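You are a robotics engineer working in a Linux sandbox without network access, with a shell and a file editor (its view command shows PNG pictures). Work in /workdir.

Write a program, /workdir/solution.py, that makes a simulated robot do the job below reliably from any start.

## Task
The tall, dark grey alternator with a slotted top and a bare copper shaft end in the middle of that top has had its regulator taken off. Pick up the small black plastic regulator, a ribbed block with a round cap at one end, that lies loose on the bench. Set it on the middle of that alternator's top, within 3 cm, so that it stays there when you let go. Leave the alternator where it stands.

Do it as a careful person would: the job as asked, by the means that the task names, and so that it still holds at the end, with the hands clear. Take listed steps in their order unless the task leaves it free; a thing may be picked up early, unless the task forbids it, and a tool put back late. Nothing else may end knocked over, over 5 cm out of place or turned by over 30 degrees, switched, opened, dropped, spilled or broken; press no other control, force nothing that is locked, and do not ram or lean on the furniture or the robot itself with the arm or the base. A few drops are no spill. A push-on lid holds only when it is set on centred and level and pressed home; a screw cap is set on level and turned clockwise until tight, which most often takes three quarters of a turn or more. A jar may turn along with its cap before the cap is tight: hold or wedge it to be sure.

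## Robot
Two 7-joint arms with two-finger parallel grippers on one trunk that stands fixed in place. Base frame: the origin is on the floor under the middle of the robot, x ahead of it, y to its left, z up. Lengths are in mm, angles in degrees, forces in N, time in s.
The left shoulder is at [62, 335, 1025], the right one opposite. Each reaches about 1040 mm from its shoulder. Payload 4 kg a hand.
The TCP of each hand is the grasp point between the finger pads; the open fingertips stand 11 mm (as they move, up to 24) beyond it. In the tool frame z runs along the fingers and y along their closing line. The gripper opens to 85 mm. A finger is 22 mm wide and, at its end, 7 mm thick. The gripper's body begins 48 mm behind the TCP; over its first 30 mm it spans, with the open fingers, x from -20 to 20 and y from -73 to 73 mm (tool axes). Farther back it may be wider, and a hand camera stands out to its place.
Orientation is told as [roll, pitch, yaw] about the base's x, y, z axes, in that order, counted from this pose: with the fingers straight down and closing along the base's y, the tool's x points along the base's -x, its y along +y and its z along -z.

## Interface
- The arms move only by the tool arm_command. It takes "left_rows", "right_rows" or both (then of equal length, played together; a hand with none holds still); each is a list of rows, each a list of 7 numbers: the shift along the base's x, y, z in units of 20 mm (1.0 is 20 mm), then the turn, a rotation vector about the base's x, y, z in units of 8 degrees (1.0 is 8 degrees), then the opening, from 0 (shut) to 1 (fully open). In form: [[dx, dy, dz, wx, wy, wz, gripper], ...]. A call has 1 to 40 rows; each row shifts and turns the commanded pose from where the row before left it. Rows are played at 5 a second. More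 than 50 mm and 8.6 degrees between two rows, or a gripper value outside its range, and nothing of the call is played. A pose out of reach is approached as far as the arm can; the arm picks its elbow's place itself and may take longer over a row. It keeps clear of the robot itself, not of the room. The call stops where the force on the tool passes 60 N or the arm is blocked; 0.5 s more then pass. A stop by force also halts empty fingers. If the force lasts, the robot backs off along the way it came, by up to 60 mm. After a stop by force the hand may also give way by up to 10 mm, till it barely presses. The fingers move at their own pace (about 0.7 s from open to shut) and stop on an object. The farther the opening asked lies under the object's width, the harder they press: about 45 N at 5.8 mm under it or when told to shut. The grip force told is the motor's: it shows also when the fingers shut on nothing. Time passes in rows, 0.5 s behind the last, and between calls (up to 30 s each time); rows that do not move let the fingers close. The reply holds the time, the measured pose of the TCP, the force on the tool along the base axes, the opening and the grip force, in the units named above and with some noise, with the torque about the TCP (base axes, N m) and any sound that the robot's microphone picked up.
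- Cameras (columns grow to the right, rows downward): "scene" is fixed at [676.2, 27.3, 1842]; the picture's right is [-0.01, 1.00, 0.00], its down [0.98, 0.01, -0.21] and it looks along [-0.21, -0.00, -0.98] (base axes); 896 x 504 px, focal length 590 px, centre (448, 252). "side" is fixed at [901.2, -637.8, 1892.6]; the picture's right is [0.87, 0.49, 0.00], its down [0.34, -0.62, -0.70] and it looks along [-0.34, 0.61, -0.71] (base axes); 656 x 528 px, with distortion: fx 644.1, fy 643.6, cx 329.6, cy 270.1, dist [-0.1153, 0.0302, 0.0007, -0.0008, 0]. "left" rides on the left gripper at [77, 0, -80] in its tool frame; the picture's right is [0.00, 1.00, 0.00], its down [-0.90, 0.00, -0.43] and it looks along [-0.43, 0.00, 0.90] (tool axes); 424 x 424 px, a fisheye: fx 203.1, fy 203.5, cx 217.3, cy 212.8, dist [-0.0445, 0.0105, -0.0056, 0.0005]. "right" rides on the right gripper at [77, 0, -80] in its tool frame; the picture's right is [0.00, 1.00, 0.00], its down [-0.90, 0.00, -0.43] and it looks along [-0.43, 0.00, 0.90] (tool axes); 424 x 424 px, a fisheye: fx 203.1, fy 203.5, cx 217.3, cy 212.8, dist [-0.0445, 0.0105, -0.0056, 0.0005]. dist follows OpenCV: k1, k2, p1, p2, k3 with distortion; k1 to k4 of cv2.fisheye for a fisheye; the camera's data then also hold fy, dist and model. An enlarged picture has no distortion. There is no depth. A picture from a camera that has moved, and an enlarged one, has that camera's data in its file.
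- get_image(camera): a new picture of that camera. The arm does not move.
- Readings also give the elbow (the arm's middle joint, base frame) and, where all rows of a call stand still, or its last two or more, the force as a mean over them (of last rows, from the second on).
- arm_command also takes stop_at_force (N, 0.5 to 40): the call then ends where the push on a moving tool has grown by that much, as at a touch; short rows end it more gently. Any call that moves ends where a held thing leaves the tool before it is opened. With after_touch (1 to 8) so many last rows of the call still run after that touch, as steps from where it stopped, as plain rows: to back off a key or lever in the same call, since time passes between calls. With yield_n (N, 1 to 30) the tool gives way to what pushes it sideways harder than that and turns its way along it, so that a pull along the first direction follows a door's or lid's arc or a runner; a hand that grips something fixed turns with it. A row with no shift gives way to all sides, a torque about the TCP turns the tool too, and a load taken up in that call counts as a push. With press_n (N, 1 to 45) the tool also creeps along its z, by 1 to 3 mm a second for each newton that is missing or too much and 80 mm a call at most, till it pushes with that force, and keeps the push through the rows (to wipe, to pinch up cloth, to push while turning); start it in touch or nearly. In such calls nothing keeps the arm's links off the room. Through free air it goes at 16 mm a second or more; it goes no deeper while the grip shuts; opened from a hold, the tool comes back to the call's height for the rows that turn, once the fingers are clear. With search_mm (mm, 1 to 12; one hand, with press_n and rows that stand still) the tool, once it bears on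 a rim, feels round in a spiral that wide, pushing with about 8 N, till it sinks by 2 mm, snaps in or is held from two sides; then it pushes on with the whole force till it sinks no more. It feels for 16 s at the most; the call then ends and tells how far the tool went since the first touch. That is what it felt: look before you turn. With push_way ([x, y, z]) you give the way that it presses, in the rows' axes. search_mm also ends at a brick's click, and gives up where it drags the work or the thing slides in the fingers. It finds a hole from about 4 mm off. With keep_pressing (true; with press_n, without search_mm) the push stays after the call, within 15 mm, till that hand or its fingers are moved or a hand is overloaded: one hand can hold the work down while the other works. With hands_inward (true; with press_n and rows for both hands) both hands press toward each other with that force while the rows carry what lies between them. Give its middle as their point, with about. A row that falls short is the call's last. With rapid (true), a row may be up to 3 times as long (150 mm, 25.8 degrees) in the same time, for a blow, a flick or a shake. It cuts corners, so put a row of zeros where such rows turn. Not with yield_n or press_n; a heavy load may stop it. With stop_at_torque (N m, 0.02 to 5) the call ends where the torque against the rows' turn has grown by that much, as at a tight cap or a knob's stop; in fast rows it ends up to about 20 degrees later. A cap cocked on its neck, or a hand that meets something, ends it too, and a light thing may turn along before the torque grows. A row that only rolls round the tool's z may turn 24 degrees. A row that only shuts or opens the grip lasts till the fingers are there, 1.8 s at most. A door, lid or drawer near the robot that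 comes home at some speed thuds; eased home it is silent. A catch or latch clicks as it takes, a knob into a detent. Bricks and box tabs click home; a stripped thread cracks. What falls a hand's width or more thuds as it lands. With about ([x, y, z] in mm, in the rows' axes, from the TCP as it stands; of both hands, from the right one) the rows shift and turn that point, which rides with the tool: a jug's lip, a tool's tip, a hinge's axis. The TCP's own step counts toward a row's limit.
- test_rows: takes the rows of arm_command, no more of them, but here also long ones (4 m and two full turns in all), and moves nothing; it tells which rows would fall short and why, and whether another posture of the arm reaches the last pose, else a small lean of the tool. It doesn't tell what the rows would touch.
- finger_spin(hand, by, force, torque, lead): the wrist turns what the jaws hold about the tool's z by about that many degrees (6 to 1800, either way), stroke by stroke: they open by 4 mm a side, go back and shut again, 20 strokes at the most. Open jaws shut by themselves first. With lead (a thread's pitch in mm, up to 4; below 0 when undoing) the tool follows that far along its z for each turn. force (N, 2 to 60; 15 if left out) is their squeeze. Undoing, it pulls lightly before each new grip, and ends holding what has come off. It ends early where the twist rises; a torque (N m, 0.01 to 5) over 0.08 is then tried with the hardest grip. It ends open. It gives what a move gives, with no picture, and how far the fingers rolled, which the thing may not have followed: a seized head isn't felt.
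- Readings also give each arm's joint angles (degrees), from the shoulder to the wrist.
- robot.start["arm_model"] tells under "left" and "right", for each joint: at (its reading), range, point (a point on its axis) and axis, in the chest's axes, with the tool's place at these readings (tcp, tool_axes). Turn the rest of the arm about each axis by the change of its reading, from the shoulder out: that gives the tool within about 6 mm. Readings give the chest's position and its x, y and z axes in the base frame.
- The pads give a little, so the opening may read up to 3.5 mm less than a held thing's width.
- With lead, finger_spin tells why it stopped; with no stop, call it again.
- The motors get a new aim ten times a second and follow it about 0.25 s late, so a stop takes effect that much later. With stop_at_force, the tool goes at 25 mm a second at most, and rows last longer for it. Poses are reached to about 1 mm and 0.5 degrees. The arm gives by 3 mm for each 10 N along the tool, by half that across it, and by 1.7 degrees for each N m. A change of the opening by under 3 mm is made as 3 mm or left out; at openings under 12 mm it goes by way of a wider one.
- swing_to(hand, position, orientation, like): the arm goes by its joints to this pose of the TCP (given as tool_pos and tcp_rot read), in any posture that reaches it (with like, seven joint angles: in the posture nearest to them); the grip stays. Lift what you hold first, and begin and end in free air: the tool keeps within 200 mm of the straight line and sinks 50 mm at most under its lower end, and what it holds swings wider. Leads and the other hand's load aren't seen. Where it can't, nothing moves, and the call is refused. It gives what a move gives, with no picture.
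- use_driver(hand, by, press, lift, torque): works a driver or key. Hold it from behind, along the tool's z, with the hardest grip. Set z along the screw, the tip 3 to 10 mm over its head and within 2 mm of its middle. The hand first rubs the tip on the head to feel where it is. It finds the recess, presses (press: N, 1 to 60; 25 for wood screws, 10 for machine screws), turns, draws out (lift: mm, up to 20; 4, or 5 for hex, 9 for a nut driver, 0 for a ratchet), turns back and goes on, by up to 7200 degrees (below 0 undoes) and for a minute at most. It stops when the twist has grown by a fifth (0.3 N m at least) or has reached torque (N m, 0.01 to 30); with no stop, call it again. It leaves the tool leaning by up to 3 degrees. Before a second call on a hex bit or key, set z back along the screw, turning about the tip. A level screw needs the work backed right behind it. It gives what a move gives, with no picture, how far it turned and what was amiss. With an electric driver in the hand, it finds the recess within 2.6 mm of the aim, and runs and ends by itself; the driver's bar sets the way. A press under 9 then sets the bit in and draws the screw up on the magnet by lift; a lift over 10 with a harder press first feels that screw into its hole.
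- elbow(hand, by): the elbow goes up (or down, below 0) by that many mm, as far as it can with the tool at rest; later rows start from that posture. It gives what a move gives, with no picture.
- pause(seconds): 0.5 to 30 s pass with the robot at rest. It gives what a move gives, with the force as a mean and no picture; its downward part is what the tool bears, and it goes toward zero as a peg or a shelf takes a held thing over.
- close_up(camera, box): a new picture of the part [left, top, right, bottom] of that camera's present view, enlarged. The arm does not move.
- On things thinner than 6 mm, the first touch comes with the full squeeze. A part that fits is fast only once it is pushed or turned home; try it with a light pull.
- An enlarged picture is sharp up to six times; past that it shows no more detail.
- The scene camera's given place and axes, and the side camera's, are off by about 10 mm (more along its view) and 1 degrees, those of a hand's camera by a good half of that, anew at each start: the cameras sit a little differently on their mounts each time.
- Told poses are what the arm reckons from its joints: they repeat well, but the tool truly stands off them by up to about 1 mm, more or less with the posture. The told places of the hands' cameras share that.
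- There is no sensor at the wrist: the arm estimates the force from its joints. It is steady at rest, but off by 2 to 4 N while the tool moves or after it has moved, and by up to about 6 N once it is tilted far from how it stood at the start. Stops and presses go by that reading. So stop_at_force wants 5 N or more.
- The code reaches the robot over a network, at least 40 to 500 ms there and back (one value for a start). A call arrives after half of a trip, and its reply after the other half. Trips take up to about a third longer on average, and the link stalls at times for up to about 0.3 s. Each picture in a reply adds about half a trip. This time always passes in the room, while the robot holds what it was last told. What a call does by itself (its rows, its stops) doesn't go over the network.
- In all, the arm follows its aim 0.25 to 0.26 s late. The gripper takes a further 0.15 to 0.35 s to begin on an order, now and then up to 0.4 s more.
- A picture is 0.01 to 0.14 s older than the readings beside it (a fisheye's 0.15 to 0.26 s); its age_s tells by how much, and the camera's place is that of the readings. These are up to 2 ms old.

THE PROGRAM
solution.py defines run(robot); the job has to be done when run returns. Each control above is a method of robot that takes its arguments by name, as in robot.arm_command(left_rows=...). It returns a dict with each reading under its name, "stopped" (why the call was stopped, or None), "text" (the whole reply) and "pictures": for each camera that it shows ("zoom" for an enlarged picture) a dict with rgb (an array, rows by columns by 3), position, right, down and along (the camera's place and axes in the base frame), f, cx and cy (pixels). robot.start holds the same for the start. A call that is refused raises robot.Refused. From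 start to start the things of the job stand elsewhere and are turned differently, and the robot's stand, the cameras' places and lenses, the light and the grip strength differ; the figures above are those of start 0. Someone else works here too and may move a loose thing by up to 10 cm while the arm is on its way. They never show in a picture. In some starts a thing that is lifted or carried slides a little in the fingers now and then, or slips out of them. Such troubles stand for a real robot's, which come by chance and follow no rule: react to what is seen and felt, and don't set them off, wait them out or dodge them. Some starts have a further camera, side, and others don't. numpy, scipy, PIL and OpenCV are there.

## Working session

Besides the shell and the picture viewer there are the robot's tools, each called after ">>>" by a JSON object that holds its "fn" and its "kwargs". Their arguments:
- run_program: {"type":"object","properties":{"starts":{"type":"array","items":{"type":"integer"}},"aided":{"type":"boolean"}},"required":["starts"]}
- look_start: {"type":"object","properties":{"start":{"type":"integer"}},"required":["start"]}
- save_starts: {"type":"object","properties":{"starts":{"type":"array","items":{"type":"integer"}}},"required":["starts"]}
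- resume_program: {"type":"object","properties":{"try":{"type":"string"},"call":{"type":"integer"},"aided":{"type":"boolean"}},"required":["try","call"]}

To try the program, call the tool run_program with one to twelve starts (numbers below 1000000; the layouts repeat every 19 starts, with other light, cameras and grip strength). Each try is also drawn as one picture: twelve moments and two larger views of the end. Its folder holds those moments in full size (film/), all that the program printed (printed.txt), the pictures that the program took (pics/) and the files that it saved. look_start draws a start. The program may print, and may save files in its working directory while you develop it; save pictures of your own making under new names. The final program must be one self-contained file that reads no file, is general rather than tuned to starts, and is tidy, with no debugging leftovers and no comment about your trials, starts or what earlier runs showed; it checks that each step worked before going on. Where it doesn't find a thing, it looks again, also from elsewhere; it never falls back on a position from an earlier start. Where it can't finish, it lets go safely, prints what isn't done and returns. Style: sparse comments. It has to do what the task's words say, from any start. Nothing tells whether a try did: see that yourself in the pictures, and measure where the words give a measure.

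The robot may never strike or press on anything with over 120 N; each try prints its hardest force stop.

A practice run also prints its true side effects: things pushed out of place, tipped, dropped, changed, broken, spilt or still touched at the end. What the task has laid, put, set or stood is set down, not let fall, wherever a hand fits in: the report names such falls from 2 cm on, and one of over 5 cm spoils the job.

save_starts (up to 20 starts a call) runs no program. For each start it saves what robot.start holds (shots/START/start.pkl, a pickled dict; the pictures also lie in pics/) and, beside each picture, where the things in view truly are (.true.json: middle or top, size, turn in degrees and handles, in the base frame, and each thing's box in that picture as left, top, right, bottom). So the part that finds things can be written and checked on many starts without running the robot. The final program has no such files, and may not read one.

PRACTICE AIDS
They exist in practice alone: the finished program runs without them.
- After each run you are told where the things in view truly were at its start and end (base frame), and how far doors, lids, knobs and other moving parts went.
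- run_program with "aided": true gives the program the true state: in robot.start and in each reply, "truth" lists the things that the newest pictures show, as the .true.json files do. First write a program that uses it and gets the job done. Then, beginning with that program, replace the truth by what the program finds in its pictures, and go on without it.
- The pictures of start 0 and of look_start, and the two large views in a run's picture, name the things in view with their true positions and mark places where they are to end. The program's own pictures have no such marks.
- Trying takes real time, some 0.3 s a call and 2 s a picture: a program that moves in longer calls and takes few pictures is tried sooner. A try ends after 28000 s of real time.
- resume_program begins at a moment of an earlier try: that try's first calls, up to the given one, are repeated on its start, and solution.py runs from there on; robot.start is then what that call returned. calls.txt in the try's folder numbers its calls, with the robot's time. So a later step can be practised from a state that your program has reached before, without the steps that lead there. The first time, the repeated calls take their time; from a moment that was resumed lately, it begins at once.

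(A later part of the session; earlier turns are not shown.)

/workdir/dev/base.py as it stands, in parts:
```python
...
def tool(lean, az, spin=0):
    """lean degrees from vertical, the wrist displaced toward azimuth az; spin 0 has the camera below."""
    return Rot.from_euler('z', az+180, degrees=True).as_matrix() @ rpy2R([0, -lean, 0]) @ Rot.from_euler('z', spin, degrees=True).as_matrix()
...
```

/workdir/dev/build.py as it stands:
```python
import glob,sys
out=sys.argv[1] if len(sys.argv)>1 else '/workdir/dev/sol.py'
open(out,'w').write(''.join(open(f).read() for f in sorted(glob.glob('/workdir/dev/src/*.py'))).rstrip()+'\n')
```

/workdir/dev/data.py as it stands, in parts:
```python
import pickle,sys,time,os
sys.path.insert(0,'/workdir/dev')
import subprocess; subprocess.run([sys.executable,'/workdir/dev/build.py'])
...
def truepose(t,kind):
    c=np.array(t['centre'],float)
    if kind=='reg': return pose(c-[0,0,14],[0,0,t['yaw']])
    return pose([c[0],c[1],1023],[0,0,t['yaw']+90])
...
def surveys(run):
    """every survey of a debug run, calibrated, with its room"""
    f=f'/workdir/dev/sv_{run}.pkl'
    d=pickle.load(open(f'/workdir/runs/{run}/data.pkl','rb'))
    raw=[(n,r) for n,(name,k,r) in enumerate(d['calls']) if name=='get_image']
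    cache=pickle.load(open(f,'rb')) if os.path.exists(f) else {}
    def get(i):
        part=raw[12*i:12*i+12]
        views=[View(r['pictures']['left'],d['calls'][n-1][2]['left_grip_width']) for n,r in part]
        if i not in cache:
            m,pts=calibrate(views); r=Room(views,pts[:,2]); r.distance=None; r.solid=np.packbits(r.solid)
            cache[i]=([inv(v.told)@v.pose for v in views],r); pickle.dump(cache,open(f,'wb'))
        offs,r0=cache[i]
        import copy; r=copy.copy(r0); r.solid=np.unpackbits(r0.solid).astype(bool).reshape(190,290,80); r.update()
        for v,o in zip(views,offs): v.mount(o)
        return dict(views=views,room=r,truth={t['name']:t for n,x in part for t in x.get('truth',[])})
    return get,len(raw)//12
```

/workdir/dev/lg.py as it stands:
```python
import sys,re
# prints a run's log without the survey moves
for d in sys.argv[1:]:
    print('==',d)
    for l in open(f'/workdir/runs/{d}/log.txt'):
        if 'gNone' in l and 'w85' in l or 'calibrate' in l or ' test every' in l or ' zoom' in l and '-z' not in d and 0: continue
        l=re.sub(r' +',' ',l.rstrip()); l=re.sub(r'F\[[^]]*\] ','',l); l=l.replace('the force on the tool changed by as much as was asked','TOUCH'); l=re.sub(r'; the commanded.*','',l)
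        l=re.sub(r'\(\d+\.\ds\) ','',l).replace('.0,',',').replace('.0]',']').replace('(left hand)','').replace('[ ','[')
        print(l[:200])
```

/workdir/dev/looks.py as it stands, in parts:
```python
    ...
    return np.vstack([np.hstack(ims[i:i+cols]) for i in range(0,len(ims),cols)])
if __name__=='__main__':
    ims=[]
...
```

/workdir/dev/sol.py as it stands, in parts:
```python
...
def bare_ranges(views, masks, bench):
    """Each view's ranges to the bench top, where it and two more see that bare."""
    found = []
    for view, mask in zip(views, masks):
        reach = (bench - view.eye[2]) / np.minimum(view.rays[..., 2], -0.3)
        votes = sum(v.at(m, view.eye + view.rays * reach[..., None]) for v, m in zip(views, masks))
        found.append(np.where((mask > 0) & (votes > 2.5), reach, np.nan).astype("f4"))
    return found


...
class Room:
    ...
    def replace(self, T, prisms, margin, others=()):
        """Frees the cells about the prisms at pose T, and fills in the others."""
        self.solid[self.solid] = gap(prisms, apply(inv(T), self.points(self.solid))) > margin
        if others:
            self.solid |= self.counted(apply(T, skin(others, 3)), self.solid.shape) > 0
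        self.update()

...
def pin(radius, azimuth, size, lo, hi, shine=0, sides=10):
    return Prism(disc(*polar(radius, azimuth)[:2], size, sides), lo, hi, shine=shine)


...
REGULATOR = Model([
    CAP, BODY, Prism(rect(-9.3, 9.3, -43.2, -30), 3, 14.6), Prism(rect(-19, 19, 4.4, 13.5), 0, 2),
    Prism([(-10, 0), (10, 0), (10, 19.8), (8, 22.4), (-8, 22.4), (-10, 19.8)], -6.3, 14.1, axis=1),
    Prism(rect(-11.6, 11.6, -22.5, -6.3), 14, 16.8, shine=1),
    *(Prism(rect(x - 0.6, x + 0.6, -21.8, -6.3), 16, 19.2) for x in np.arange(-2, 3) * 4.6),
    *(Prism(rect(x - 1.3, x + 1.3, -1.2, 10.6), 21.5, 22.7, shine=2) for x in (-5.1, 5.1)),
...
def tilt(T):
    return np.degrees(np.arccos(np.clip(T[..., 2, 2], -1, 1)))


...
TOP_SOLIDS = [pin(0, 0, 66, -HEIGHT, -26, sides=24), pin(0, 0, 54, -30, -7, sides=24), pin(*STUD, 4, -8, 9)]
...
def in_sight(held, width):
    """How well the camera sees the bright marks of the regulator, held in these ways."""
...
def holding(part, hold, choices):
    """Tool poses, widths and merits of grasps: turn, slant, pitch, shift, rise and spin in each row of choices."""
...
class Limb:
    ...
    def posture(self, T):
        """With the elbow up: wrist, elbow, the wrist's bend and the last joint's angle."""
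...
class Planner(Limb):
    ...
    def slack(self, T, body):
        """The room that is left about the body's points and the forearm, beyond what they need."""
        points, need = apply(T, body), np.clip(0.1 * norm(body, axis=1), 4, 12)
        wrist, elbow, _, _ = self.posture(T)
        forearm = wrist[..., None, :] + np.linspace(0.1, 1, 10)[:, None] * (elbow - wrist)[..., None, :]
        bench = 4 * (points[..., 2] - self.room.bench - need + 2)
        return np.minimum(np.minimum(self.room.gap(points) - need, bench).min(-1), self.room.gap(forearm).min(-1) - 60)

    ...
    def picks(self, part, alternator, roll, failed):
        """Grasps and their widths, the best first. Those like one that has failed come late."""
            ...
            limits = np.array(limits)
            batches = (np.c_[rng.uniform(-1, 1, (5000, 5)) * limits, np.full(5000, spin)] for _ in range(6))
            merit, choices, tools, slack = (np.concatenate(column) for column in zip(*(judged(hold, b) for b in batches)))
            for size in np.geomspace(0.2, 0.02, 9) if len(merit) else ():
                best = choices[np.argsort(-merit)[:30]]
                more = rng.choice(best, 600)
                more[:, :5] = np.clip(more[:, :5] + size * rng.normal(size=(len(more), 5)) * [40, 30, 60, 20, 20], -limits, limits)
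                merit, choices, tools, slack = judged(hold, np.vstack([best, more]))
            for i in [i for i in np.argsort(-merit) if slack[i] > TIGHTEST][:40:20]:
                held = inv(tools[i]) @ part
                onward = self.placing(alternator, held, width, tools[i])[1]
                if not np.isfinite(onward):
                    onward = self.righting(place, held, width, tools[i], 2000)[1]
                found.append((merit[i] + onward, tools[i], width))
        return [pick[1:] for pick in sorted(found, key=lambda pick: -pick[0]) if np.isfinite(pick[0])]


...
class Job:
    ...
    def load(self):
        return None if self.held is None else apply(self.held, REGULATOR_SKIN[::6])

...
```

>>> {"fn": "run_program", "kwargs": {"starts": [79,80,81,82,83,84], "aided": true}}

```text
start 79: the program ran to its end; ended at 381 s after 135 calls; force stops 0; side effects: none; picture: runs/033_start79/film.png
truly, at the start (base frame, mm): spare regulator middle [720.0, 95.0, 894.0], turned -9.0 degrees; dirty alternator middle [675.0, -58.0, 956.0], turned -78.0 degrees; red test probe middle [584.0, 51.0, 885.0], turned -22.0 degrees; black test probe middle [619.0, -11.0, 885.0], turned -26.0 degrees; red test lead middle [551.0, 85.0, 831.0]; cross bit middle [613.0, 310.0, 890.0], turned -103.0 degrees; cross bit middle [613.0, 324.0, 890.0], turned -105.0 degrees; red tool tin middle [621.0, 312.0, 892.0], turned -19.0 degrees; black test lead middle [551.0, 54.0, 806.0]; flat bit middle [652.0, 296.0, 890.0], turned -114.0 degrees
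truly, at the end (base frame, mm): spare regulator middle [678.0, -57.0, 1037.0], turned 0.0 degrees; dirty alternator middle [675.0, -58.0, 956.0], turned -78.0 degrees; wrench socket middle [787.0, 163.0, 1070.0], turned to 0.0 degrees (shut 0.0, open 360.0); cordless impact wrench middle [819.0, 43.0, 1013.0], turned 105.0 degrees; wrench trigger middle [816.0, 54.0, 1020.0], slid to -0.0 (shut 0.0, open 7.0); black test probe middle [619.0, -11.0, 885.0], turned -26.0 degrees; red test probe middle [584.0, 51.0, 885.0], turned -22.0 degrees; multimeter dial middle [703.0, 212.0, 915.0], turned to 0.0 degrees (shut -100.0, open 100.0); wrench battery middle [824.0, 26.0, 901.0], turned 105.0 degrees; digital multimeter middle [712.0, 213.0, 901.0], turned -86.0 degrees; small nut middle [804.0, -40.0, 882.0], turned -90.0 degrees; vented cover middle [789.0, -105.0, 891.0], turned -82.0 degrees; red test lead middle [551.0, 85.0, 831.0]; red spray button middle [777.0, 384.0, 1079.0], slid to -0.0 (shut 0.0, open 2.0); claw rotor middle [951.0, -43.0, 944.0], turned -120.0 degrees; flat bit middle [652.0, 296.0, 890.0], turned -114.0 degrees
truly, parts that move: wrench socket turns from 0 (shut) to 360 (open) degrees: 0 at the start, 0 to 0 on the way, 0 at the end; multimeter dial turns from -100 (shut) to 100 (open) degrees: 0 at the start, 0 to 0 on the way, 0 at the end; red spray button slides from 0 (shut) to 2 (open) mm: -0 at the start, -0 to -0 on the way, -0 at the end; wrench trigger slides from 0 (shut) to 7 (open) mm: -0 at the start, -0 to -0 on the way, -0 at the end; red tin lid turns from 0 (shut) to 180 (open) degrees: 180 at the start, 180 to 180 on the way, 180 at the end; battery release button slides from 0 (shut) to 2 (open) mm: -0 at the start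, -0 to -0 on the way, -0 at the end
Not yet: the regulator is no longer where it was.
Done: the regulator rests on the alternator, 4 mm from the middle.

start 80: the program ran to its end; ended at 347 s after 136 calls; force stops 0; side effects: none; picture: runs/033_start80/film.png
truly, at the start (base frame, mm): spare regulator middle [667.0, 99.0, 894.0], turned 8.0 degrees; dirty alternator middle [625.0, -58.0, 956.0], turned -78.0 degrees; red test probe middle [534.0, 51.0, 885.0], turned -22.0 degrees; black test probe middle [569.0, -11.0, 885.0], turned -26.0 degrees; red test lead middle [501.0, 85.0, 831.0]; cross bit middle [563.0, 310.0, 890.0], turned -103.0 degrees; cross bit middle [563.0, 324.0, 890.0], turned -105.0 degrees; red tool tin middle [571.0, 313.0, 892.0], turned -19.0 degrees; wrench socket middle [737.0, 163.0, 1070.0], turned to 0.0 degrees (shut 0.0, open 360.0); multimeter dial middle [653.0, 212.0, 915.0], turned to 0.0 degrees (shut -100.0, open 100.0); flat bit middle [602.0, 296.0, 890.0], turned -113.0 degrees; black test lead middle [501.0, 54.0, 806.0]; flat bit middle [601.0, 307.0, 890.0], turned -117.0 degrees; hand impact driver middle [609.0, -314.0, 895.0], turned -75.0 degrees; digital multimeter middle [662.0, 213.0, 901.0], turned -86.0 degrees; red tin lid middle [591.0, 369.0, 892.0], turned to 180.0 degrees (shut 0.0, open 180.0)
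truly, at the end (base frame, mm): spare regulator middle [625.0, -57.0, 1037.0], turned 54.0 degrees; dirty alternator middle [625.0, -58.0, 956.0], turned -78.0 degrees; cordless impact wrench middle [769.0, 43.0, 1013.0], turned 105.0 degrees; wrench socket middle [737.0, 163.0, 1070.0], turned to 0.0 degrees (shut 0.0, open 360.0); black test probe middle [569.0, -11.0, 885.0], turned -26.0 degrees; vented cover middle [739.0, -105.0, 891.0], turned -82.0 degrees; wrench battery middle [774.0, 27.0, 901.0], turned 105.0 degrees; red test probe middle [534.0, 51.0, 885.0], turned -22.0 degrees; small nut middle [754.0, -40.0, 882.0], turned -90.0 degrees; claw rotor middle [901.0, -43.0, 944.0], turned -120.0 degrees; multimeter dial middle [653.0, 212.0, 915.0], turned to 0.0 degrees (shut -100.0, open 100.0); red screwdriver middle [615.0, -391.0, 893.0], turned -74.0 degrees; plain cover middle [843.0, -166.0, 898.0], turned -89.0 degrees; digital multimeter middle [662.0, 213.0, 901.0], turned -86.0 degrees; front housing middle [878.0, -15.0, 900.0], turned -90.0 degrees; hand impact driver middle [609.0, -314.0, 895.0], turned -75.0 degrees
truly, parts that move: wrench socket turns from 0 (shut) to 360 (open) degrees: 0 at the start, 0 to 0 on the way, 0 at the end; multimeter dial turns from -100 (shut) to 100 (open) degrees: 0 at the start, 0 to 0 on the way, 0 at the end; red tin lid turns from 0 (shut) to 180 (open) degrees: 180 at the start, 180 to 180 on the way, 180 at the end; wrench trigger slides from 0 (shut) to 7 (open) mm: -0 at the start, -0 to -0 on the way, -0 at the end; red spray button slides from 0 (shut) to 2 (open) mm: -0 at the start, -0 to -0 on the way, -0 at the end; battery release button slides from 0 (shut) to 2 (open) mm: -0 at the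 start, -0 to -0 on the way, -0 at the end
Not yet: the regulator is no longer where it was.
Done: the regulator rests on the alternator, 2 mm from the middle.

start 81: the program ran to its end; ended at 225 s after 77 calls; force stops 0; side effects: none; picture: runs/033_start81/film.png
truly, at the start (base frame, mm): spare regulator middle [744.0, 110.0, 894.0], turned -162.0 degrees; dirty alternator middle [725.0, -58.0, 956.0], turned -78.0 degrees; red test probe middle [634.0, 51.0, 885.0], turned -22.0 degrees; red test lead middle [601.0, 85.0, 831.0]
truly, at the end (base frame, mm): spare regulator middle [730.0, -61.0, 1037.0], turned -144.0 degrees; dirty alternator middle [725.0, -58.0, 956.0], turned -78.0 degrees; cordless impact wrench middle [869.0, 43.0, 1013.0], turned 105.0 degrees; wrench trigger middle [866.0, 54.0, 1020.0], slid to -0.0 (shut 0.0, open 7.0); wrench socket middle [837.0, 163.0, 1070.0], turned to 0.0 degrees (shut 0.0, open 360.0); black test probe middle [669.0, -11.0, 885.0], turned -26.0 degrees; red test probe middle [634.0, 51.0, 885.0], turned -22.0 degrees; vented cover middle [839.0, -105.0, 891.0], turned -82.0 degrees; battery release button middle [861.0, 74.0, 914.0], slid to -0.0 (shut 0.0, open 2.0); red test lead middle [601.0, 85.0, 831.0]; small nut middle [854.0, -40.0, 882.0], turned -90.0 degrees; wrench battery middle [874.0, 26.0, 901.0], turned 105.0 degrees; multimeter dial middle [753.0, 212.0, 915.0], turned to 0.0 degrees (shut -100.0, open 100.0); black test lead middle [601.0, 54.0, 806.0]; digital multimeter middle [762.0, 213.0, 901.0], turned -86.0 degrees; hand impact driver middle [709.0, -314.0, 895.0], turned -75.0 degrees
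truly, parts that move: wrench socket turns from 0 (shut) to 360 (open) degrees: 0 at the start, 0 to 0 on the way, 0 at the end; battery release button slides from 0 (shut) to 2 (open) mm: -0 at the start, -0 to -0 on the way, -0 at the end; multimeter dial turns from -100 (shut) to 100 (open) degrees: 0 at the start, 0 to 0 on the way, 0 at the end; wrench trigger slides from 0 (shut) to 7 (open) mm: -0 at the start, -0 to -0 on the way, -0 at the end; red spray button slides from 0 (shut) to 2 (open) mm: -0 at the start, -0 to -0 on the way, -0 at the end; red tin lid turns from 0 (shut) to 180 (open) degrees: 180 at the start, 180 to 180 on the way, 180 at the end
Done: the regulator rests on the alternator, 5 mm from the middle.

start 82: the program ran to its end; ended at 217 s after 77 calls; force stops 0; side effects: none; picture: runs/033_start82/film.png
truly, at the start (base frame, mm): spare regulator middle [752.0, 117.0, 894.0], turned 110.0 degrees; dirty alternator middle [725.0, -58.0, 956.0], turned -78.0 degrees; red test probe middle [634.0, 51.0, 885.0], turned -22.0 degrees; red test lead middle [601.0, 85.0, 831.0]
truly, at the end (base frame, mm): spare regulator middle [727.0, -58.0, 1037.0], turned 87.0 degrees; dirty alternator middle [725.0, -58.0, 956.0], turned -78.0 degrees; cordless impact wrench middle [869.0, 43.0, 1013.0], turned 105.0 degrees; wrench socket middle [837.0, 163.0, 1070.0], turned to 0.0 degrees (shut 0.0, open 360.0); black test probe middle [669.0, -11.0, 885.0], turned -26.0 degrees; red test probe middle [634.0, 51.0, 885.0], turned -22.0 degrees; vented cover middle [839.0, -105.0, 891.0], turned -82.0 degrees; battery release button middle [861.0, 74.0, 914.0], slid to -0.0 (shut 0.0, open 2.0); small nut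 middle [854.0, -40.0, 882.0], turned -90.0 degrees; red test lead middle [601.0, 85.0, 831.0]; wrench battery middle [874.0, 26.0, 901.0], turned 105.0 degrees; multimeter dial middle [753.0, 212.0, 915.0], turned to 0.0 degrees (shut -100.0, open 100.0); black test lead middle [601.0, 54.0, 806.0]; digital multimeter middle [762.0, 213.0, 901.0], turned -86.0 degrees; yellow hold button middle [778.0, 234.0, 912.0], slid to -0.0 (shut 0.0, open 2.0); hand impact driver middle [709.0, -314.0, 895.0], turned -75.0 degrees
truly, parts that move: wrench trigger slides from 0 (shut) to 7 (open) mm: -0 at the start, -0 to -0 on the way, -0 at the end; wrench socket turns from 0 (shut) to 360 (open) degrees: 0 at the start, 0 to 0 on the way, 0 at the end; battery release button slides from 0 (shut) to 2 (open) mm: -0 at the start, -0 to -0 on the way, -0 at the end; multimeter dial turns from -100 (shut) to 100 (open) degrees: 0 at the start, 0 to 0 on the way, 0 at the end; yellow hold button slides from 0 (shut) to 2 (open) mm: -0 at the start, -0 to -0 on the way, -0 at the end; red spray button slides from 0 (shut) to 2 (open) mm: -0 at the start, -0 to -0 on the way, -0 at the end; red tin lid turns from 0 (shut) to 180 (open) degrees: 180 at the start, 180 to 180 on the way, 180 at the end
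Done: the regulator rests on the alternator, 1 mm from the middle.

start 83: the program ran to its end; ended at 187 s after 75 calls; force stops 0; side effects: none; picture: runs/033_start83/film.png
truly, at the start (base frame, mm): spare regulator middle [762.0, 128.0, 894.0], turned 79.0 degrees; dirty alternator middle [725.0, -8.0, 956.0], turned -78.0 degrees
truly, at the end (base frame, mm): spare regulator middle [727.0, -7.0, 1037.0], turned 73.0 degrees; dirty alternator middle [725.0, -8.0, 956.0], turned -78.0 degrees; wrench socket middle [837.0, 213.0, 1070.0], turned to 0.0 degrees (shut 0.0, open 360.0); cordless impact wrench middle [870.0, 93.0, 1013.0], turned 105.0 degrees; black test probe middle [669.0, 39.0, 885.0], turned -26.0 degrees; red test probe middle [634.0, 101.0, 885.0], turned -22.0 degrees; battery release button middle [861.0, 124.0, 914.0], slid to -0.0 (shut 0.0, open 2.0); multimeter dial middle [753.0, 262.0, 915.0], turned to 0.0 degrees (shut -100.0, open 100.0); wrench battery middle [874.0, 76.0, 901.0], turned 105.0 degrees; vented cover middle [839.0, -55.0, 891.0], turned -82.0 degrees; small nut middle [854.0, 10.0, 882.0], turned -90.0 degrees; digital multimeter middle [762.0, 263.0, 901.0], turned -86.0 degrees; red test lead middle [602.0, 135.0, 831.0]; black test lead middle [602.0, 104.0, 806.0]; red spray button middle [827.0, 434.0, 1079.0], slid to -0.0 (shut 0.0, open 2.0); claw rotor middle [1001.0, 7.0, 944.0], turned -120.0 degrees
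truly, parts that move: wrench trigger slides from 0 (shut) to 7 (open) mm: -0 at the start, -0 to -0 on the way, -0 at the end; wrench socket turns from 0 (shut) to 360 (open) degrees: 0 at the start, 0 to 0 on the way, 0 at the end; battery release button slides from 0 (shut) to 2 (open) mm: -0 at the start, -0 to -0 on the way, -0 at the end; multimeter dial turns from -100 (shut) to 100 (open) degrees: 0 at the start, 0 to 0 on the way, 0 at the end; red spray button slides from 0 (shut) to 2 (open) mm: -0 at the start, -0 to -0 on the way, -0 at the end; red tin lid turns from 0 (shut) to 180 (open) degrees: 180 at the start, 180 to 180 on the way, 180 at the end
Done: the regulator rests on the alternator, 1 mm from the middle.

start 84: the program ran to its end; ended at 1166 s after 408 calls; force stops 0; side effects: none; picture: runs/033_start84/film.png
truly, at the start (base frame, mm): spare regulator middle [661.0, 76.0, 894.0], turned -86.0 degrees; dirty alternator middle [625.0, -108.0, 956.0], turned -78.0 degrees; red test probe middle [534.0, 1.0, 885.0], turned -22.0 degrees; black test probe middle [569.0, -61.0, 885.0], turned -26.0 degrees; cross bit middle [563.0, 260.0, 890.0], turned -103.0 degrees; cross bit middle [563.0, 274.0, 890.0], turned -105.0 degrees; red tool tin middle [571.0, 262.0, 892.0], turned -19.0 degrees; red test lead middle [501.0, 35.0, 831.0]; flat bit middle [602.0, 246.0, 890.0], turned -114.0 degrees; wrench socket middle [737.0, 113.0, 1070.0], turned to 0.0 degrees (shut 0.0, open 360.0); multimeter dial middle [653.0, 162.0, 915.0], turned to 0.0 degrees (shut -100.0, open 100.0); flat bit middle [601.0, 257.0, 890.0], turned -117.0 degrees; red tin lid middle [591.0, 319.0, 892.0], turned to 180.0 degrees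 (shut 0.0, open 180.0); digital multimeter middle [662.0, 163.0, 901.0], turned -86.0 degrees; yellow hold button middle [678.0, 184.0, 912.0], slid to -0.0 (shut 0.0, open 2.0); black test lead middle [501.0, 4.0, 806.0]
truly, at the end (base frame, mm): spare regulator middle [627.0, -107.0, 1037.0], turned 70.0 degrees; dirty alternator middle [625.0, -108.0, 956.0], turned -78.0 degrees; cordless impact wrench middle [769.0, -7.0, 1013.0], turned 105.0 degrees; wrench socket middle [737.0, 113.0, 1070.0], turned to 0.0 degrees (shut 0.0, open 360.0); battery release button middle [761.0, 24.0, 914.0], slid to -0.0 (shut 0.0, open 2.0); black test probe middle [569.0, -61.0, 885.0], turned -26.0 degrees; red test probe middle [534.0, 1.0, 885.0], turned -22.0 degrees; wrench battery middle [774.0, -24.0, 901.0], turned 105.0 degrees; multimeter dial middle [653.0, 162.0, 915.0], turned to 0.0 degrees (shut -100.0, open 100.0); small nut middle [754.0, -90.0, 882.0], turned -90.0 degrees; vented cover middle [739.0, -155.0, 891.0], turned -82.0 degrees; yellow hold button middle [678.0, 184.0, 912.0], slid to -0.0 (shut 0.0, open 2.0); digital multimeter middle [662.0, 163.0, 901.0], turned -87.0 degrees; claw rotor middle [901.0, -93.0, 944.0], turned -120.0 degrees; red spray button middle [727.0, 334.0, 1079.0], slid to -0.0 (shut 0.0, open 2.0); big LED bulb middle [979.0, 22.0, 996.0], turned -90.0 degrees
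truly, parts that move: wrench socket turns from 0 (shut) to 360 (open) degrees: 0 at the start, 0 to 0 on the way, 0 at the end; multimeter dial turns from -100 (shut) to 100 (open) degrees: 0 at the start, 0 to 0 on the way, 0 at the end; red tin lid turns from 0 (shut) to 180 (open) degrees: 180 at the start, 180 to 180 on the way, 180 at the end; yellow hold button slides from 0 (shut) to 2 (open) mm: -0 at the start, -0 to -0 on the way, -0 at the end; wrench trigger slides from 0 (shut) to 7 (open) mm: -0 at the start, -0 to -0 on the way, -0 at the end; battery release button slides from 0 (shut) to 2 (open) mm: -0 at the start, -0 to -0 on the way, -0 at the end; red spray button slides from 0 (shut) to 2 (open) mm: -0 at the start, -0 to -0 on the way, -0 at the end; wrench direction switch slides from -3 (shut) to 3 (open) mm: -3 at the start, -3 to -3 on the way, -3 at the end
Not yet: the hand was stopped on its way.
Not yet: the regulator had to be set down for a new grasp.
Not yet: there is no room to grasp the regulator.
Not yet: the regulator had to be set down for a new grasp.
Not yet: the regulator slipped from the fingers.
Done: the regulator rests on the alternator, 2 mm from the middle.
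```

```bash
cd /workdir; for r in 033_start84; do python3 dev/lg.py $r | grep -v 'zoom\|elbow' | grep -v 'g15.*w85\| [13]v score' | awk '!/15rows/ || /stopped/' | cut -c1-200; done
```

```text
== 033_start84
 find_alternator bench 880.5 [626. -107.9 1024.1] rpy [-0. -0. 11.9] true [625, -108, 956]
 likely_places [661.7 76.3 894.2]/0
 route 66 poses left 60.0
 route 16 poses left 32.7
 identify #48 2 views score 0.81 0.73 [661.7 76.4 894.2] tilt 0 true [[661, 76, 894], -86, 0]
 picks 12
 w42 [647.8 75.7 909.9] lean 26 az 191 flip roll -60 slack 8.0 open 60
 w42 [647.8 75.7 910. ] lean 26 az 192 flip roll -62 slack 8.6 open 60
 w29 [691.9 78.3 911.9] lean 24 az 184 low roll 138 slack 10.2 open 51
 route 47 poses left 21.9
#50 125.0s 6rows gNone [670.1 125.3 1231.7] lean 25 az 179 low q567 [6, 94, 101] w60.5 | reg [661, 76, 894] yaw -86.0 tilt 0
#54 139.4s 2rows g15 [624.2 71.2 958.1] lean 26 az 191 flip q567 [-4, 44, -37] w60.5 | reg [661, 76, 894] yaw -86.0 tilt 0
#57 148.7s 4rows g10 [647.4 75.5 910.2] lean 26 az 191 flip q567 [-8, 39, -33] w60.5 | reg [661, 76, 894] yaw -86.0 tilt 0
#60 157.8s 6rows gNone [647.4 75.3 910.7] lean 26 az 190 flip q567 [-8, 39, -33] w41.6 | reg [661, 76, 894] yaw -86.0 tilt 0
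#61 158.7s 1rows g12 [647.4 75.6 918.7] lean 26 az 191 flip q567 [-7, 40, -33] w41.6 | reg [661, 77, 902] yaw -87.0 tilt 0
 seat [616.5 -106.9 1053.9] lean 26 az 190 flip
 route 29 poses left 6.6
#62 163.9s 15rows g15 [609.3 60.3 977.8] lean 26 az 190 flip q567 [-4, 47, -37] w30.8 | reg [579, 101, 890] yaw 100.0 tilt 167 stopped in row 7 : the held thing left the tool
>> Not yet: the hand was stopped on its way.
#63 165.6s 5rows gNone [609.4 60.3 977.8] lean 26 az 190 flip q567 [-4, 47, -37] w0.0 | reg [579, 100, 890] yaw 100.0 tilt 167
 route 59 poses left 6.9
#67 181.9s 14rows g15 [624.4 -39.8 1224.2] lean 28 az 170 low q567 [22, 94, 153] w0.0 | reg [579, 100, 890] yaw 100.0 tilt 167
#68 182.8s 1rows g15 [623.9 -37.4 1225.9] lean 28 az 170 low q567 [22, 94, 153] w0.0 | reg [579, 100, 890] yaw 100.0 tilt 167
#72 187.5s 3rows gNone [607.6 88.3 1215. ] lean 33 az 185 low q567 [23, 75, 139] w84.9 | reg [579, 100, 890] yaw 100.0 tilt 167
#75 190.9s 3rows gNone [619.7 180.6 1221.4] lean 20 az 180 low q567 [10, 91, 161] w84.9 | reg [579, 100, 890] yaw 100.0 tilt 167
#78 193.6s 4rows gNone [636.3 290.8 1211.9] lean 33 az 172 low q567 [-1, 64, 165] w84.9 | reg [579, 100, 890] yaw 100.0 tilt 167
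#81 197.2s 8rows gNone [669.2 146.8 1233.3] lean 25 az 180 low q567 [8, 92, 101] w84.9 | reg [579, 100, 890] yaw 100.0 tilt 167
#84 200.1s 4rows gNone [645.7 53.6 1212.3] lean 25 az 160 flip q567 [2, 86, 74] w84.9 | reg [579, 100, 890] yaw 100.0 tilt 167
#87 204.3s 11rows gNone [578.6 229.7 1229. ] lean 12 az 179 flip q567 [-5, 102, 32] w84.9 | reg [579, 100, 890] yaw 100.0 tilt 167
#90 207.9s 7rows gNone [629.6 -8.6 1210.5] lean 32 az 150 flip q567 [-7, 72, 2] w84.9 | reg [579, 100, 890] yaw 100.0 tilt 167
#93 211.2s 3rows gNone [665.6 88.3 1211.6] lean 30 az 160 flip q567 [-9, 75, 3] w84.9 | reg [579, 100, 890] yaw 100.0 tilt 167
#96 214.2s 4rows gNone [682.6 180.7 1212.9] lean 30 az 180 flip q567 [-5, 76, -11] w84.9 | reg [579, 100, 890] yaw 100.0 tilt 167
#99 217.7s 7rows gNone [694.7 245.6 1215.7] lean 28 az 200 flip q567 [-5, 85, -44] w84.9 | reg [579, 100, 890] yaw 100.0 tilt 167
#102 222.0s 8rows gNone [623.9 203.2 1220.3] lean 20 az 180 flip q567 [-14, 91, -85] w84.9 | reg [579, 100, 890] yaw 100.0 tilt 167
 find_alternator bench 880.7 [626.3 -108. 1023.8] rpy [-0. -0. 12.2] true [625, -108, 956]
 likely_places [580.6 100.7 890.3]/168
 new_lumps [592.4 102. 895.5]/0
 route 47 poses left 60.0
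#108 265.6s 2rows g15 [647. 54.1 1210.6] lean 25 az 159 flip q567 [1, 85, 74] w84.9 | reg [579, 100, 890] yaw 100.0 tilt 167
 route 18 poses left 33.5
#112 276.6s 3rows g15 [579.7 229.4 1227.4] lean 12 az 180 flip q567 [-5, 102, 32] w84.9 | reg [579, 100, 890] yaw 100.0 tilt 167
 identify #114 2 views score 0.65 0.84 [580.2 100.7 891.6] tilt 168 true [[579, 100, 890], 100, 167]
 picks 5
 w42 [566.1 97. 915.4] lean 15 az 354 low roll -25 slack 2.2 open 64
 w42 [565.6 97. 915.8] lean 15 az 352 low roll -24 slack 2.5 open 64
 w42 [567. 97.2 915.4] lean 20 az 358 flip roll 155 slack 2.3 open 64
 route 27 poses left 2.5
#116 299.5s 6rows gNone [579.5 229.1 1227.6] lean 12 az 180 flip q567 [-5, 102, 32] w63.9 | reg [579, 100, 890] yaw 100.0 tilt 167
#118 312.9s 12rows g15 [580.5 95.7 968.5] lean 15 az 354 low q567 [-16, 103, -19] w63.9 | reg [579, 100, 890] yaw 100.0 tilt 167
#121 321.4s 4rows g10 [566. 96.8 913.9] lean 15 az 354 low q567 [-17, 92, -17] w63.9 | reg [579, 100, 890] yaw 100.0 tilt 167
#124 329.8s 6rows gNone [566.2 97. 914.2] lean 15 az 354 low q567 [-17, 92, -17] w41.6 | reg [579, 100, 890] yaw 100.0 tilt 167
#125 334.4s 5rows g12 [566.6 96.9 1012.4] lean 15 az 354 low q567 [-17, 108, -20] w41.6 | reg [580, 100, 989] yaw 100.0 tilt 167
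 seat none
 righting [589. 52.3 916.4] lean 63 az 189 flip merit -41 tilt 90
 route 66 poses left 17.9
#132 357.6s 6rows g15 [588. 51.7 952. ] lean 64 az 190 flip q567 [98, 42, -160] w41.6 | reg [613, 63, 960] yaw 104.0 tilt 89
#134 363.2s 9rows g5 [588.8 51.8 915.5] lean 64 az 189 flip q567 [104, 43, -169] w41.6 | reg [614, 62, 924] yaw 104.0 tilt 89 stopped in row 7 : TOUCH
#135 365.5s 6rows gNone [588.8 51.8 915.5] lean 64 az 189 flip q567 [104, 43, -169] w55.7 | reg [613, 70, 923] yaw 104.0 tilt 91
#136 368.3s 3rows g15 [540. 44.4 940.3] lean 64 az 189 flip q567 [97, 48, -165] w55.7 | reg [599, 99, 905] yaw 117.0 tilt 90
>> Not yet: the regulator had to be set down for a new grasp.
 route 109 poses left 6.9
#144 404.2s 4rows g15 [624.1 -38.1 1225.2] lean 28 az 170 low q567 [39, 96, 150] w55.7 | reg [599, 99, 905] yaw 117.0 tilt 90
 find_alternator bench 881.1 [626.3 -108.4 1023.6] rpy [-0. -0. 12.1] true [625, -108, 956]
 likely_places [484.2 555.5 891.4]/168 [599.6 103.4 890.3]/168 [575.7 -348.4 890.8]/168
 new_lumps [595.7 104.3 906.9]/11
 route 34 poses left 31.0
 identify #185 1 views none true [[599, 99, 905], 117, 90]
 route 18 poses left 34.5
 route 22 poses left 60.0
 identify #193 2 views score 0.70 0.11 [599.3 99.1 905.9] tilt 90 true [[599, 99, 905], 117, 90]
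 picks 0
>> Not yet: there is no room to grasp the regulator.
 route 45 poses left 6.9
 find_alternator bench 881.0 [626.4 -108.1 1023.8] rpy [-0. -0. 12.] true [625, -108, 956]
 likely_places [596.7 101.3 890.2]/167
 new_lumps [593.6 104.7 909. ]/9 [723.6 -184.9 896.5]/4 [827.3 -97.9 913.3]/3
 route 3 poses left 57.9
 route 24 poses left 58.7
 identify #239 2 views score 0.75 0.03 [599.7 98.7 907.4] tilt 91 true [[599, 99, 905], 117, 90]
 picks 2
 w29 [582.8 130.9 938.2] lean 31 az 98 low roll -32 slack 2.3 open 51
 w29 [582.6 130.9 938.2] lean 29 az 103 low roll -32 slack 2.1 open 51
 route 22 poses left 20.2
#241 674.7s 6rows gNone [664.2 118.6 1221.7] lean 30 az 180 flip q567 [12, 81, -24] w51.3 | reg [599, 99, 905] yaw 117.0 tilt 90
#243 686.4s 7rows g15 [578.8 159.3 985.6] lean 31 az 98 low q567 [-30, 62, -36] w51.3 | reg [599, 99, 905] yaw 117.0 tilt 90
#246 695.1s 4rows g10 [582.8 129.5 937. ] lean 29 az 97 low q567 [-30, 55, -37] w51.3 | reg [599, 99, 905] yaw 117.0 tilt 90
#249 703.6s 6rows gNone [582.7 129.8 937.2] lean 29 az 97 low q567 [-30, 55, -37] w32.9 | reg [602, 99, 905] yaw 138.0 tilt 96
#250 709.4s 7rows g12 [583.2 129.8 1065.6] lean 29 az 97 low q567 [-27, 73, -47] w32.4 | reg [603, 99, 1033] yaw 138.0 tilt 96
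 seat [579.5 -106. 1036.9] lean 80 az 200 flip
 route 61 poses left 11.6
#255 729.8s 1rows g15 [579.3 -105.4 1073.1] lean 80 az 200 flip q567 [65, 66, -139] w28.1 | reg [629, -105, 1075] yaw 68.0 tilt 24
 fit_held #257 none
 righting [570.8 48.5 920. ] lean 60 az 206 flip merit -4 tilt 20
 route 20 poses left 10.8
#259 748.8s 5rows g15 [570.4 48.2 956. ] lean 60 az 206 flip q567 [62, 49, -146] w28.1 | reg [618, 52, 941] yaw 82.0 tilt 34
#261 753.9s 9rows g5 [570.2 48.5 923.6] lean 60 az 206 flip q567 [63, 47, -151] w26.0 | reg [620, 55, 906] yaw 87.0 tilt 34 stopped in row 4 : TOUCH
#262 756.2s 6rows gNone [570.2 48.5 923.6] lean 60 az 206 flip q567 [63, 47, -151] w40.0 | reg [617, 53, 894] yaw 75.0 tilt 0
#263 759.0s 3rows g15 [527.1 27.5 950.8] lean 61 az 206 flip q567 [59, 53, -148] w40.0 | reg [617, 53, 894] yaw 75.0 tilt 0
>> Not yet: the regulator had to be set down for a new grasp.
 route 101 poses left 6.9
#270 791.3s 11rows g15 [622.9 -38.7 1224.9] lean 28 az 170 low q567 [38, 96, 149] w40.0 | reg [617, 53, 894] yaw 75.0 tilt 0
 find_alternator bench 881.1 [626.4 -108.5 1023.6] rpy [-0. -0. 12.1] true [625, -108, 956]
 likely_places [617.2 53.5 894.7]/0 [876.1 483.3 890.6]/168 [482. 568.2 891.6]/167 [569.6 -351.1 889. ]/167
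 new_lumps [615.9 52.2 890.3]/5 [859.3 -4.8 911.3]/1 [518.2 257. 896.5]/0
 route 47 poses left 60.0
 route 22 poses left 60.0
 identify #316 2 views score 0.78 0.69 [617.2 53.4 895.2] tilt 0 true [[617, 53, 894], 75, 0]
 picks 12
 w29 [590.9 60.5 912.3] lean 22 az 165 flip roll -23 slack 12.2 open 51
 w29 [590.6 60.5 912.2] lean 22 az 162 flip roll -18 slack 11.9 open 51
 w42 [630.4 49.9 910.6] lean 23 az 165 flip roll -21 slack 10.0 open 64
 route 25 poses left 30.5
#318 910.2s 6rows gNone [655.1 149.3 1231.5] lean 30 az 160 flip q567 [3, 77, 2] w51.3 | reg [617, 53, 894] yaw 75.0 tilt 0
#320 923.2s 10rows g15 [571.2 66. 963.7] lean 22 az 166 flip q567 [12, 41, -24] w51.3 | reg [617, 53, 894] yaw 75.0 tilt 0
#323 932.5s 4rows g10 [590.2 59.6 911. ] lean 22 az 166 flip q567 [14, 34, -25] w51.3 | reg [617, 53, 894] yaw 75.0 tilt 0
#326 940.8s 6rows gNone [590.6 59.4 911.2] lean 22 az 165 flip q567 [13, 34, -25] w28.8 | reg [617, 53, 894] yaw 75.0 tilt 0
#327 942.8s 7rows g12 [590.2 60. 949.5] lean 22 az 165 flip q567 [12, 40, -23] w0.0 | reg [614, 52, 894] yaw 75.0 tilt 0 stopped in row 3 : the held thing left the tool
>> Not yet: the regulator slipped from the fingers.
#328 944.4s 5rows gNone [590.2 60.1 949.5] lean 22 az 165 flip q567 [12, 40, -23] w0.0 | reg [614, 52, 894] yaw 75.0 tilt 0
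 route 46 poses left 6.9
#332 960.5s 1rows g15 [623.5 -38.8 1225.7] lean 28 az 170 low q567 [42, 97, 149] w0.0 | reg [614, 52, 894] yaw 75.0 tilt 0
#333 961.7s 2rows gNone [574.4 -38.8 1246.7] lean 28 az 169 low q567 [40, 95, 143] w84.9 | reg [614, 52, 894] yaw 75.0 tilt 0
#336 964.3s 3rows gNone [556.8 70.1 1234.9] lean 33 az 185 low q567 [38, 84, 127] w84.9 | reg [614, 52, 894] yaw 75.0 tilt 0
#339 967.0s 3rows gNone [569.8 160.9 1241.1] lean 20 az 180 low q567 [26, 95, 150] w84.9 | reg [614, 52, 894] yaw 75.0 tilt 0
#342 969.8s 4rows gNone [586.9 271.4 1231.9] lean 33 az 172 low q567 [7, 66, 157] w84.9 | reg [614, 52, 894] yaw 75.0 tilt 0
#345 973.3s 8rows gNone [618.9 125.4 1253.7] lean 25 az 180 low q567 [27, 95, 91] w84.9 | reg [614, 52, 894] yaw 75.0 tilt 0
#348 976.1s 4rows gNone [596.6 34.4 1231.7] lean 25 az 161 flip q567 [21, 88, 62] w84.9 | reg [614, 52, 894] yaw 75.0 tilt 0
#351 980.3s 11rows gNone [529.4 209.5 1249.6] lean 12 az 178 flip q567 [9, 103, 21] w84.9 | reg [614, 52, 894] yaw 75.0 tilt 0
#354 984.5s 7rows gNone [579.6 -28.7 1231.1] lean 32 az 150 flip q567 [12, 74, -11] w84.9 | reg [614, 52, 894] yaw 75.0 tilt 0
#357 987.2s 3rows gNone [615.2 69.9 1232.8] lean 30 az 159 flip q567 [10, 76, -10] w84.9 | reg [614, 52, 894] yaw 75.0 tilt 0
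#360 990.9s 4rows gNone [633.7 158.9 1232.1] lean 30 az 181 flip q567 [16, 78, -24] w84.9 | reg [614, 52, 894] yaw 75.0 tilt 0
#363 994.5s 7rows gNone [644.2 226.3 1235. ] lean 28 az 200 flip q567 [16, 87, -56] w84.9 | reg [614, 52, 894] yaw 75.0 tilt 0
#366 998.4s 8rows gNone [573.8 183.8 1239.9] lean 20 az 180 flip q567 [4, 91, -97] w84.9 | reg [614, 52, 894] yaw 75.0 tilt 0
 find_alternator bench 880.6 [626.3 -108.4 1023.7] rpy [-0. -0. 12.] true [625, -108, 956]
 likely_places [614.6 52.6 894.5]/0
 new_lumps [614. 52.6 889.7]/4 [559.2 -149.7 931.7]/44
 route 66 poses left 60.0
#373 1047.0s 6rows g15 [558. 69.2 1233.6] lean 32 az 185 low q567 [37, 84, 128] w84.9 | reg [614, 52, 894] yaw 75.0 tilt 0
 route 15 poses left 60.0
 identify #378 2 views score 0.86 0.85 [614.5 52.8 894.5] tilt 0 true [[614, 52, 894], 75, 0]
 picks 12
 w29 [586.9 60.4 911.5] lean 23 az 164 flip roll -23 slack 10.3 open 51
 w29 [587.9 60. 912. ] lean 23 az 162 flip roll -18 slack 12.4 open 51
 w29 [589.4 60.2 911.5] lean 22 az 176 low roll 139 slack 10.7 open 51
 route 34 poses left 30.0
#380 1084.8s 6rows gNone [619.1 126.1 1253.3] lean 25 az 180 low q567 [26, 94, 92] w50.8 | reg [614, 52, 894] yaw 75.0 tilt 0
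#383 1098.8s 4rows g15 [565.8 66.6 961.9] lean 23 az 164 flip q567 [14, 39, -25] w50.8 | reg [614, 52, 894] yaw 75.0 tilt 0
#386 1107.8s 4rows g10 [586.7 60.2 912.3] lean 23 az 165 flip q567 [15, 32, -26] w50.8 | reg [614, 52, 894] yaw 75.0 tilt 0
#389 1116.2s 6rows gNone [586.4 60. 912.1] lean 23 az 165 flip q567 [16, 32, -27] w28.8 | reg [615, 52, 894] yaw 74.0 tilt 0
#390 1121.9s 7rows g12 [585.7 59.9 1040.4] lean 23 az 165 flip q567 [12, 52, -21] w28.8 | reg [614, 52, 1022] yaw 74.0 tilt 0
 seat [599.8 -97.2 1055. ] lean 23 az 161 flip
 route 17 poses left 7.3
#392 1132.1s 2rows g15 [599.9 -97.5 1091.4] lean 23 az 161 flip q567 [14, 73, -26] w28.8 | reg [627, -107, 1073] yaw 70.0 tilt 0
 fit_held #394 scores 0.62 0.84 sight 1.00 err [0.2 -0. -0.4] tilt 2/0 yaw 70/70.0
 search alt score 0.73 [625.6 -108.9 1024.7] rpy [-0. -0. 11.5]
 seat [599. -97.3 1055.5] lean 25 az 161 flip
#397 1141.8s 1rows g15 [598.5 -97.2 1092. ] lean 25 az 161 flip q567 [15, 70, -27] w28.8 | reg [626, -107, 1075] yaw 70.0 tilt 1
#399 1147.6s 9rows g5 [598.9 -97.2 1054.4] lean 25 az 161 flip q567 [15, 63, -28] w28.8 | reg [627, -107, 1037] yaw 70.0 tilt 2 stopped in row 7 : TOUCH
 sits_alike True
 balanced True
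#402 1151.2s 6rows gNone [598.9 -97.2 1054.4] lean 25 az 161 flip q567 [15, 63, -28] w43.2 | reg [627, -107, 1037] yaw 70.0 tilt 0
#403 1154.1s 3rows g15 [576.7 -88.8 1104.8] lean 25 az 161 flip q567 [15, 69, -28] w43.2 | reg [627, -107, 1037] yaw 70.0 tilt 0
 route 12 poses left 37.0
#406 1164.4s 12rows g15 [630.7 -28.6 1210.6] lean 32 az 150 flip q567 [9, 74, -6] w43.2 | reg [627, -107, 1037] yaw 70.0 tilt 0
 fit_regulator #408 2v score 1.63 err [0.2 -0.6 -0.7] tilt 1/0 yaw 70/70.0
 fit_regulator #408 2v score 1.63 err [0.2 -0.6 -0.7] tilt 1/0 yaw 70/70.0
>> Done: the regulator rests on the alternator, 2 mm from the middle.
peak ['VmHWM:\t 480376 kB']
```

```bash
cd /workdir; cat > /tmp/t37.py <<'E'
import sys; sys.path.insert(0,'/workdir/dev')
from data import *
import sol,inspect,textwrap
src=textwrap.dedent(inspect.getsource(Planner.picks)).replace("            found.append(","            print(hold,spin,desc(self,tools[i]),'merit %.1f slack %.1f onward %.1f sight %.2f rel %.0f'%(merit[i],slack[i],onward,in_sight(held[None],width)[0],180-tilt(held)),holding(part,hold,choices[i:i+1])[2], choices[i].round())\n            found.append(").replace("        for i in [i for","        print('   ',hold,spin,len(merit),slack.max() if len(merit) else None)\n        for i in [i for")
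def desc(P,tool):
    z=-tool[:3,2]
    return f"{tool[:3,3].round(0)} lean {np.degrees(np.arccos(z[2])):.0f} az {np.degrees(np.arctan2(z[1],z[0]))%360:.0f} {'flip' if tool[2,0]>0 else 'low'} roll {P.posture(tool)[3]:.0f}"
sol.desc=desc; exec(src,sol.__dict__)
run='033_start84'
get,n=surveys(run); looks=pickle.load(open(f'runs/{run}/data.pkl','rb'))['looks']
def state(i,call):
    s=get(i); r=s['room']; T=[l for l in looks if l[0]>=call and l[1]][0][2]
    A=truepose(s['truth']['dirty alternator'],'alt'); A[2,3]=r.bench+143
    r.replace(T,REGULATOR.parts,10); r.replace(A,[pin(0,0,72,-26,25,sides=24)],0,TOP_SOLIDS)
    return Planner(r,np.array([62,335,1025.])),T,A
if __name__=='__main__':
  for i,call in ((1,114),(3,239)):
    P,T,A=state(i,call); print(i,T.round(2))
    sol.picks(P,T,A,-80,())
E
python3 /tmp/t37.py
```

```text
1 [[ -0.18   0.96   0.21 577.23]
 [  0.98   0.18   0.04 100.18]
 [ -0.     0.22  -0.98 905.23]
 [  0.     0.     0.     1.  ]]
    0 0 617 3.4462899244758836
0 0 [566.  97. 917.] lean 15 az 2 low roll -26 merit -16.1 slack 2.3 onward -41.9 sight 0.30 rel 152 [14.52] [  5.   0. 152.  -4.   7.   0.]
0 0 [565.  97. 917.] lean 15 az 3 low roll -27 merit -16.4 slack 2.4 onward -41.5 sight 0.30 rel 152 [14.14] [  5.   0. 152.  -3.   8.   0.]
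    0 180 623 3.3294004476997605
0 180 [565.  98. 917.] lean 22 az 7 flip roll 153 merit -26.6 slack 2.0 onward -55.8 sight 0.27 rel 145 [14.51] [  3.   0. 145.  -1.   8. 180.]
0 180 [567.  98. 917.] lean 21 az 5 flip roll 153 merit -26.9 slack 2.3 onward -49.7 sight 0.27 rel 146 [14.25] [  4.  -0. 146.  -3.  -7. 180.]
    1 0 278 4.371917724609375
1 0 [594. 100. 922.] lean 59 az 200 flip roll -137 merit -34.3 slack 2.2 onward -inf sight 0.18 rel 134 [2.87] [  -6.   -6. -134.    0.   14.    0.]
1 0 [594.  99. 922.] lean 58 az 201 flip roll -135 merit -34.5 slack 2.8 onward -inf sight 0.18 rel 134 [2.08] [  -7.   -7. -134.    0.   14.    0.]
    1 180 495 3.140510082244873
1 180 [595. 100. 923.] lean 52 az 199 low roll 53 merit -25.9 slack 2.0 onward -50.2 sight 0.30 rel 140 [3.79] [  -5.   -5. -140.    1.   14.  180.]
1 180 [596. 100. 923.] lean 52 az 201 low roll 54 merit -26.2 slack 2.4 onward -inf sight 0.30 rel 140 [2.94] [  -7.   -6. -140.    1.  -14.  180.]
    2 0 0 None
    2 180 212 -3.4749388098716736
2 180 [535.  93. 911.] lean 7 az 4 flip roll 149 merit -86.4 slack -3.5 onward -56.2 sight 0.25 rel 161 [5.24] [  3.   0. 161.  -2.  -1. 180.]
2 180 [535.  92. 911.] lean 5 az 0 flip roll 147 merit -87.4 slack -3.5 onward -52.4 sight 0.25 rel 162 [4.92] [  3.  -0. 162.  -3.  -1. 180.]
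3 [[ -0.17  -0.42   0.89 587.26]
 [  0.31   0.83   0.46  92.27]
 [ -0.93   0.36  -0.01 907.58]
 [  0.     0.     0.     1.  ]]
    0 0 0 None
    0 180 0 None
    1 0 0 None
    1 180 0 None
    2 0 0 None
    2 180 0 None
```

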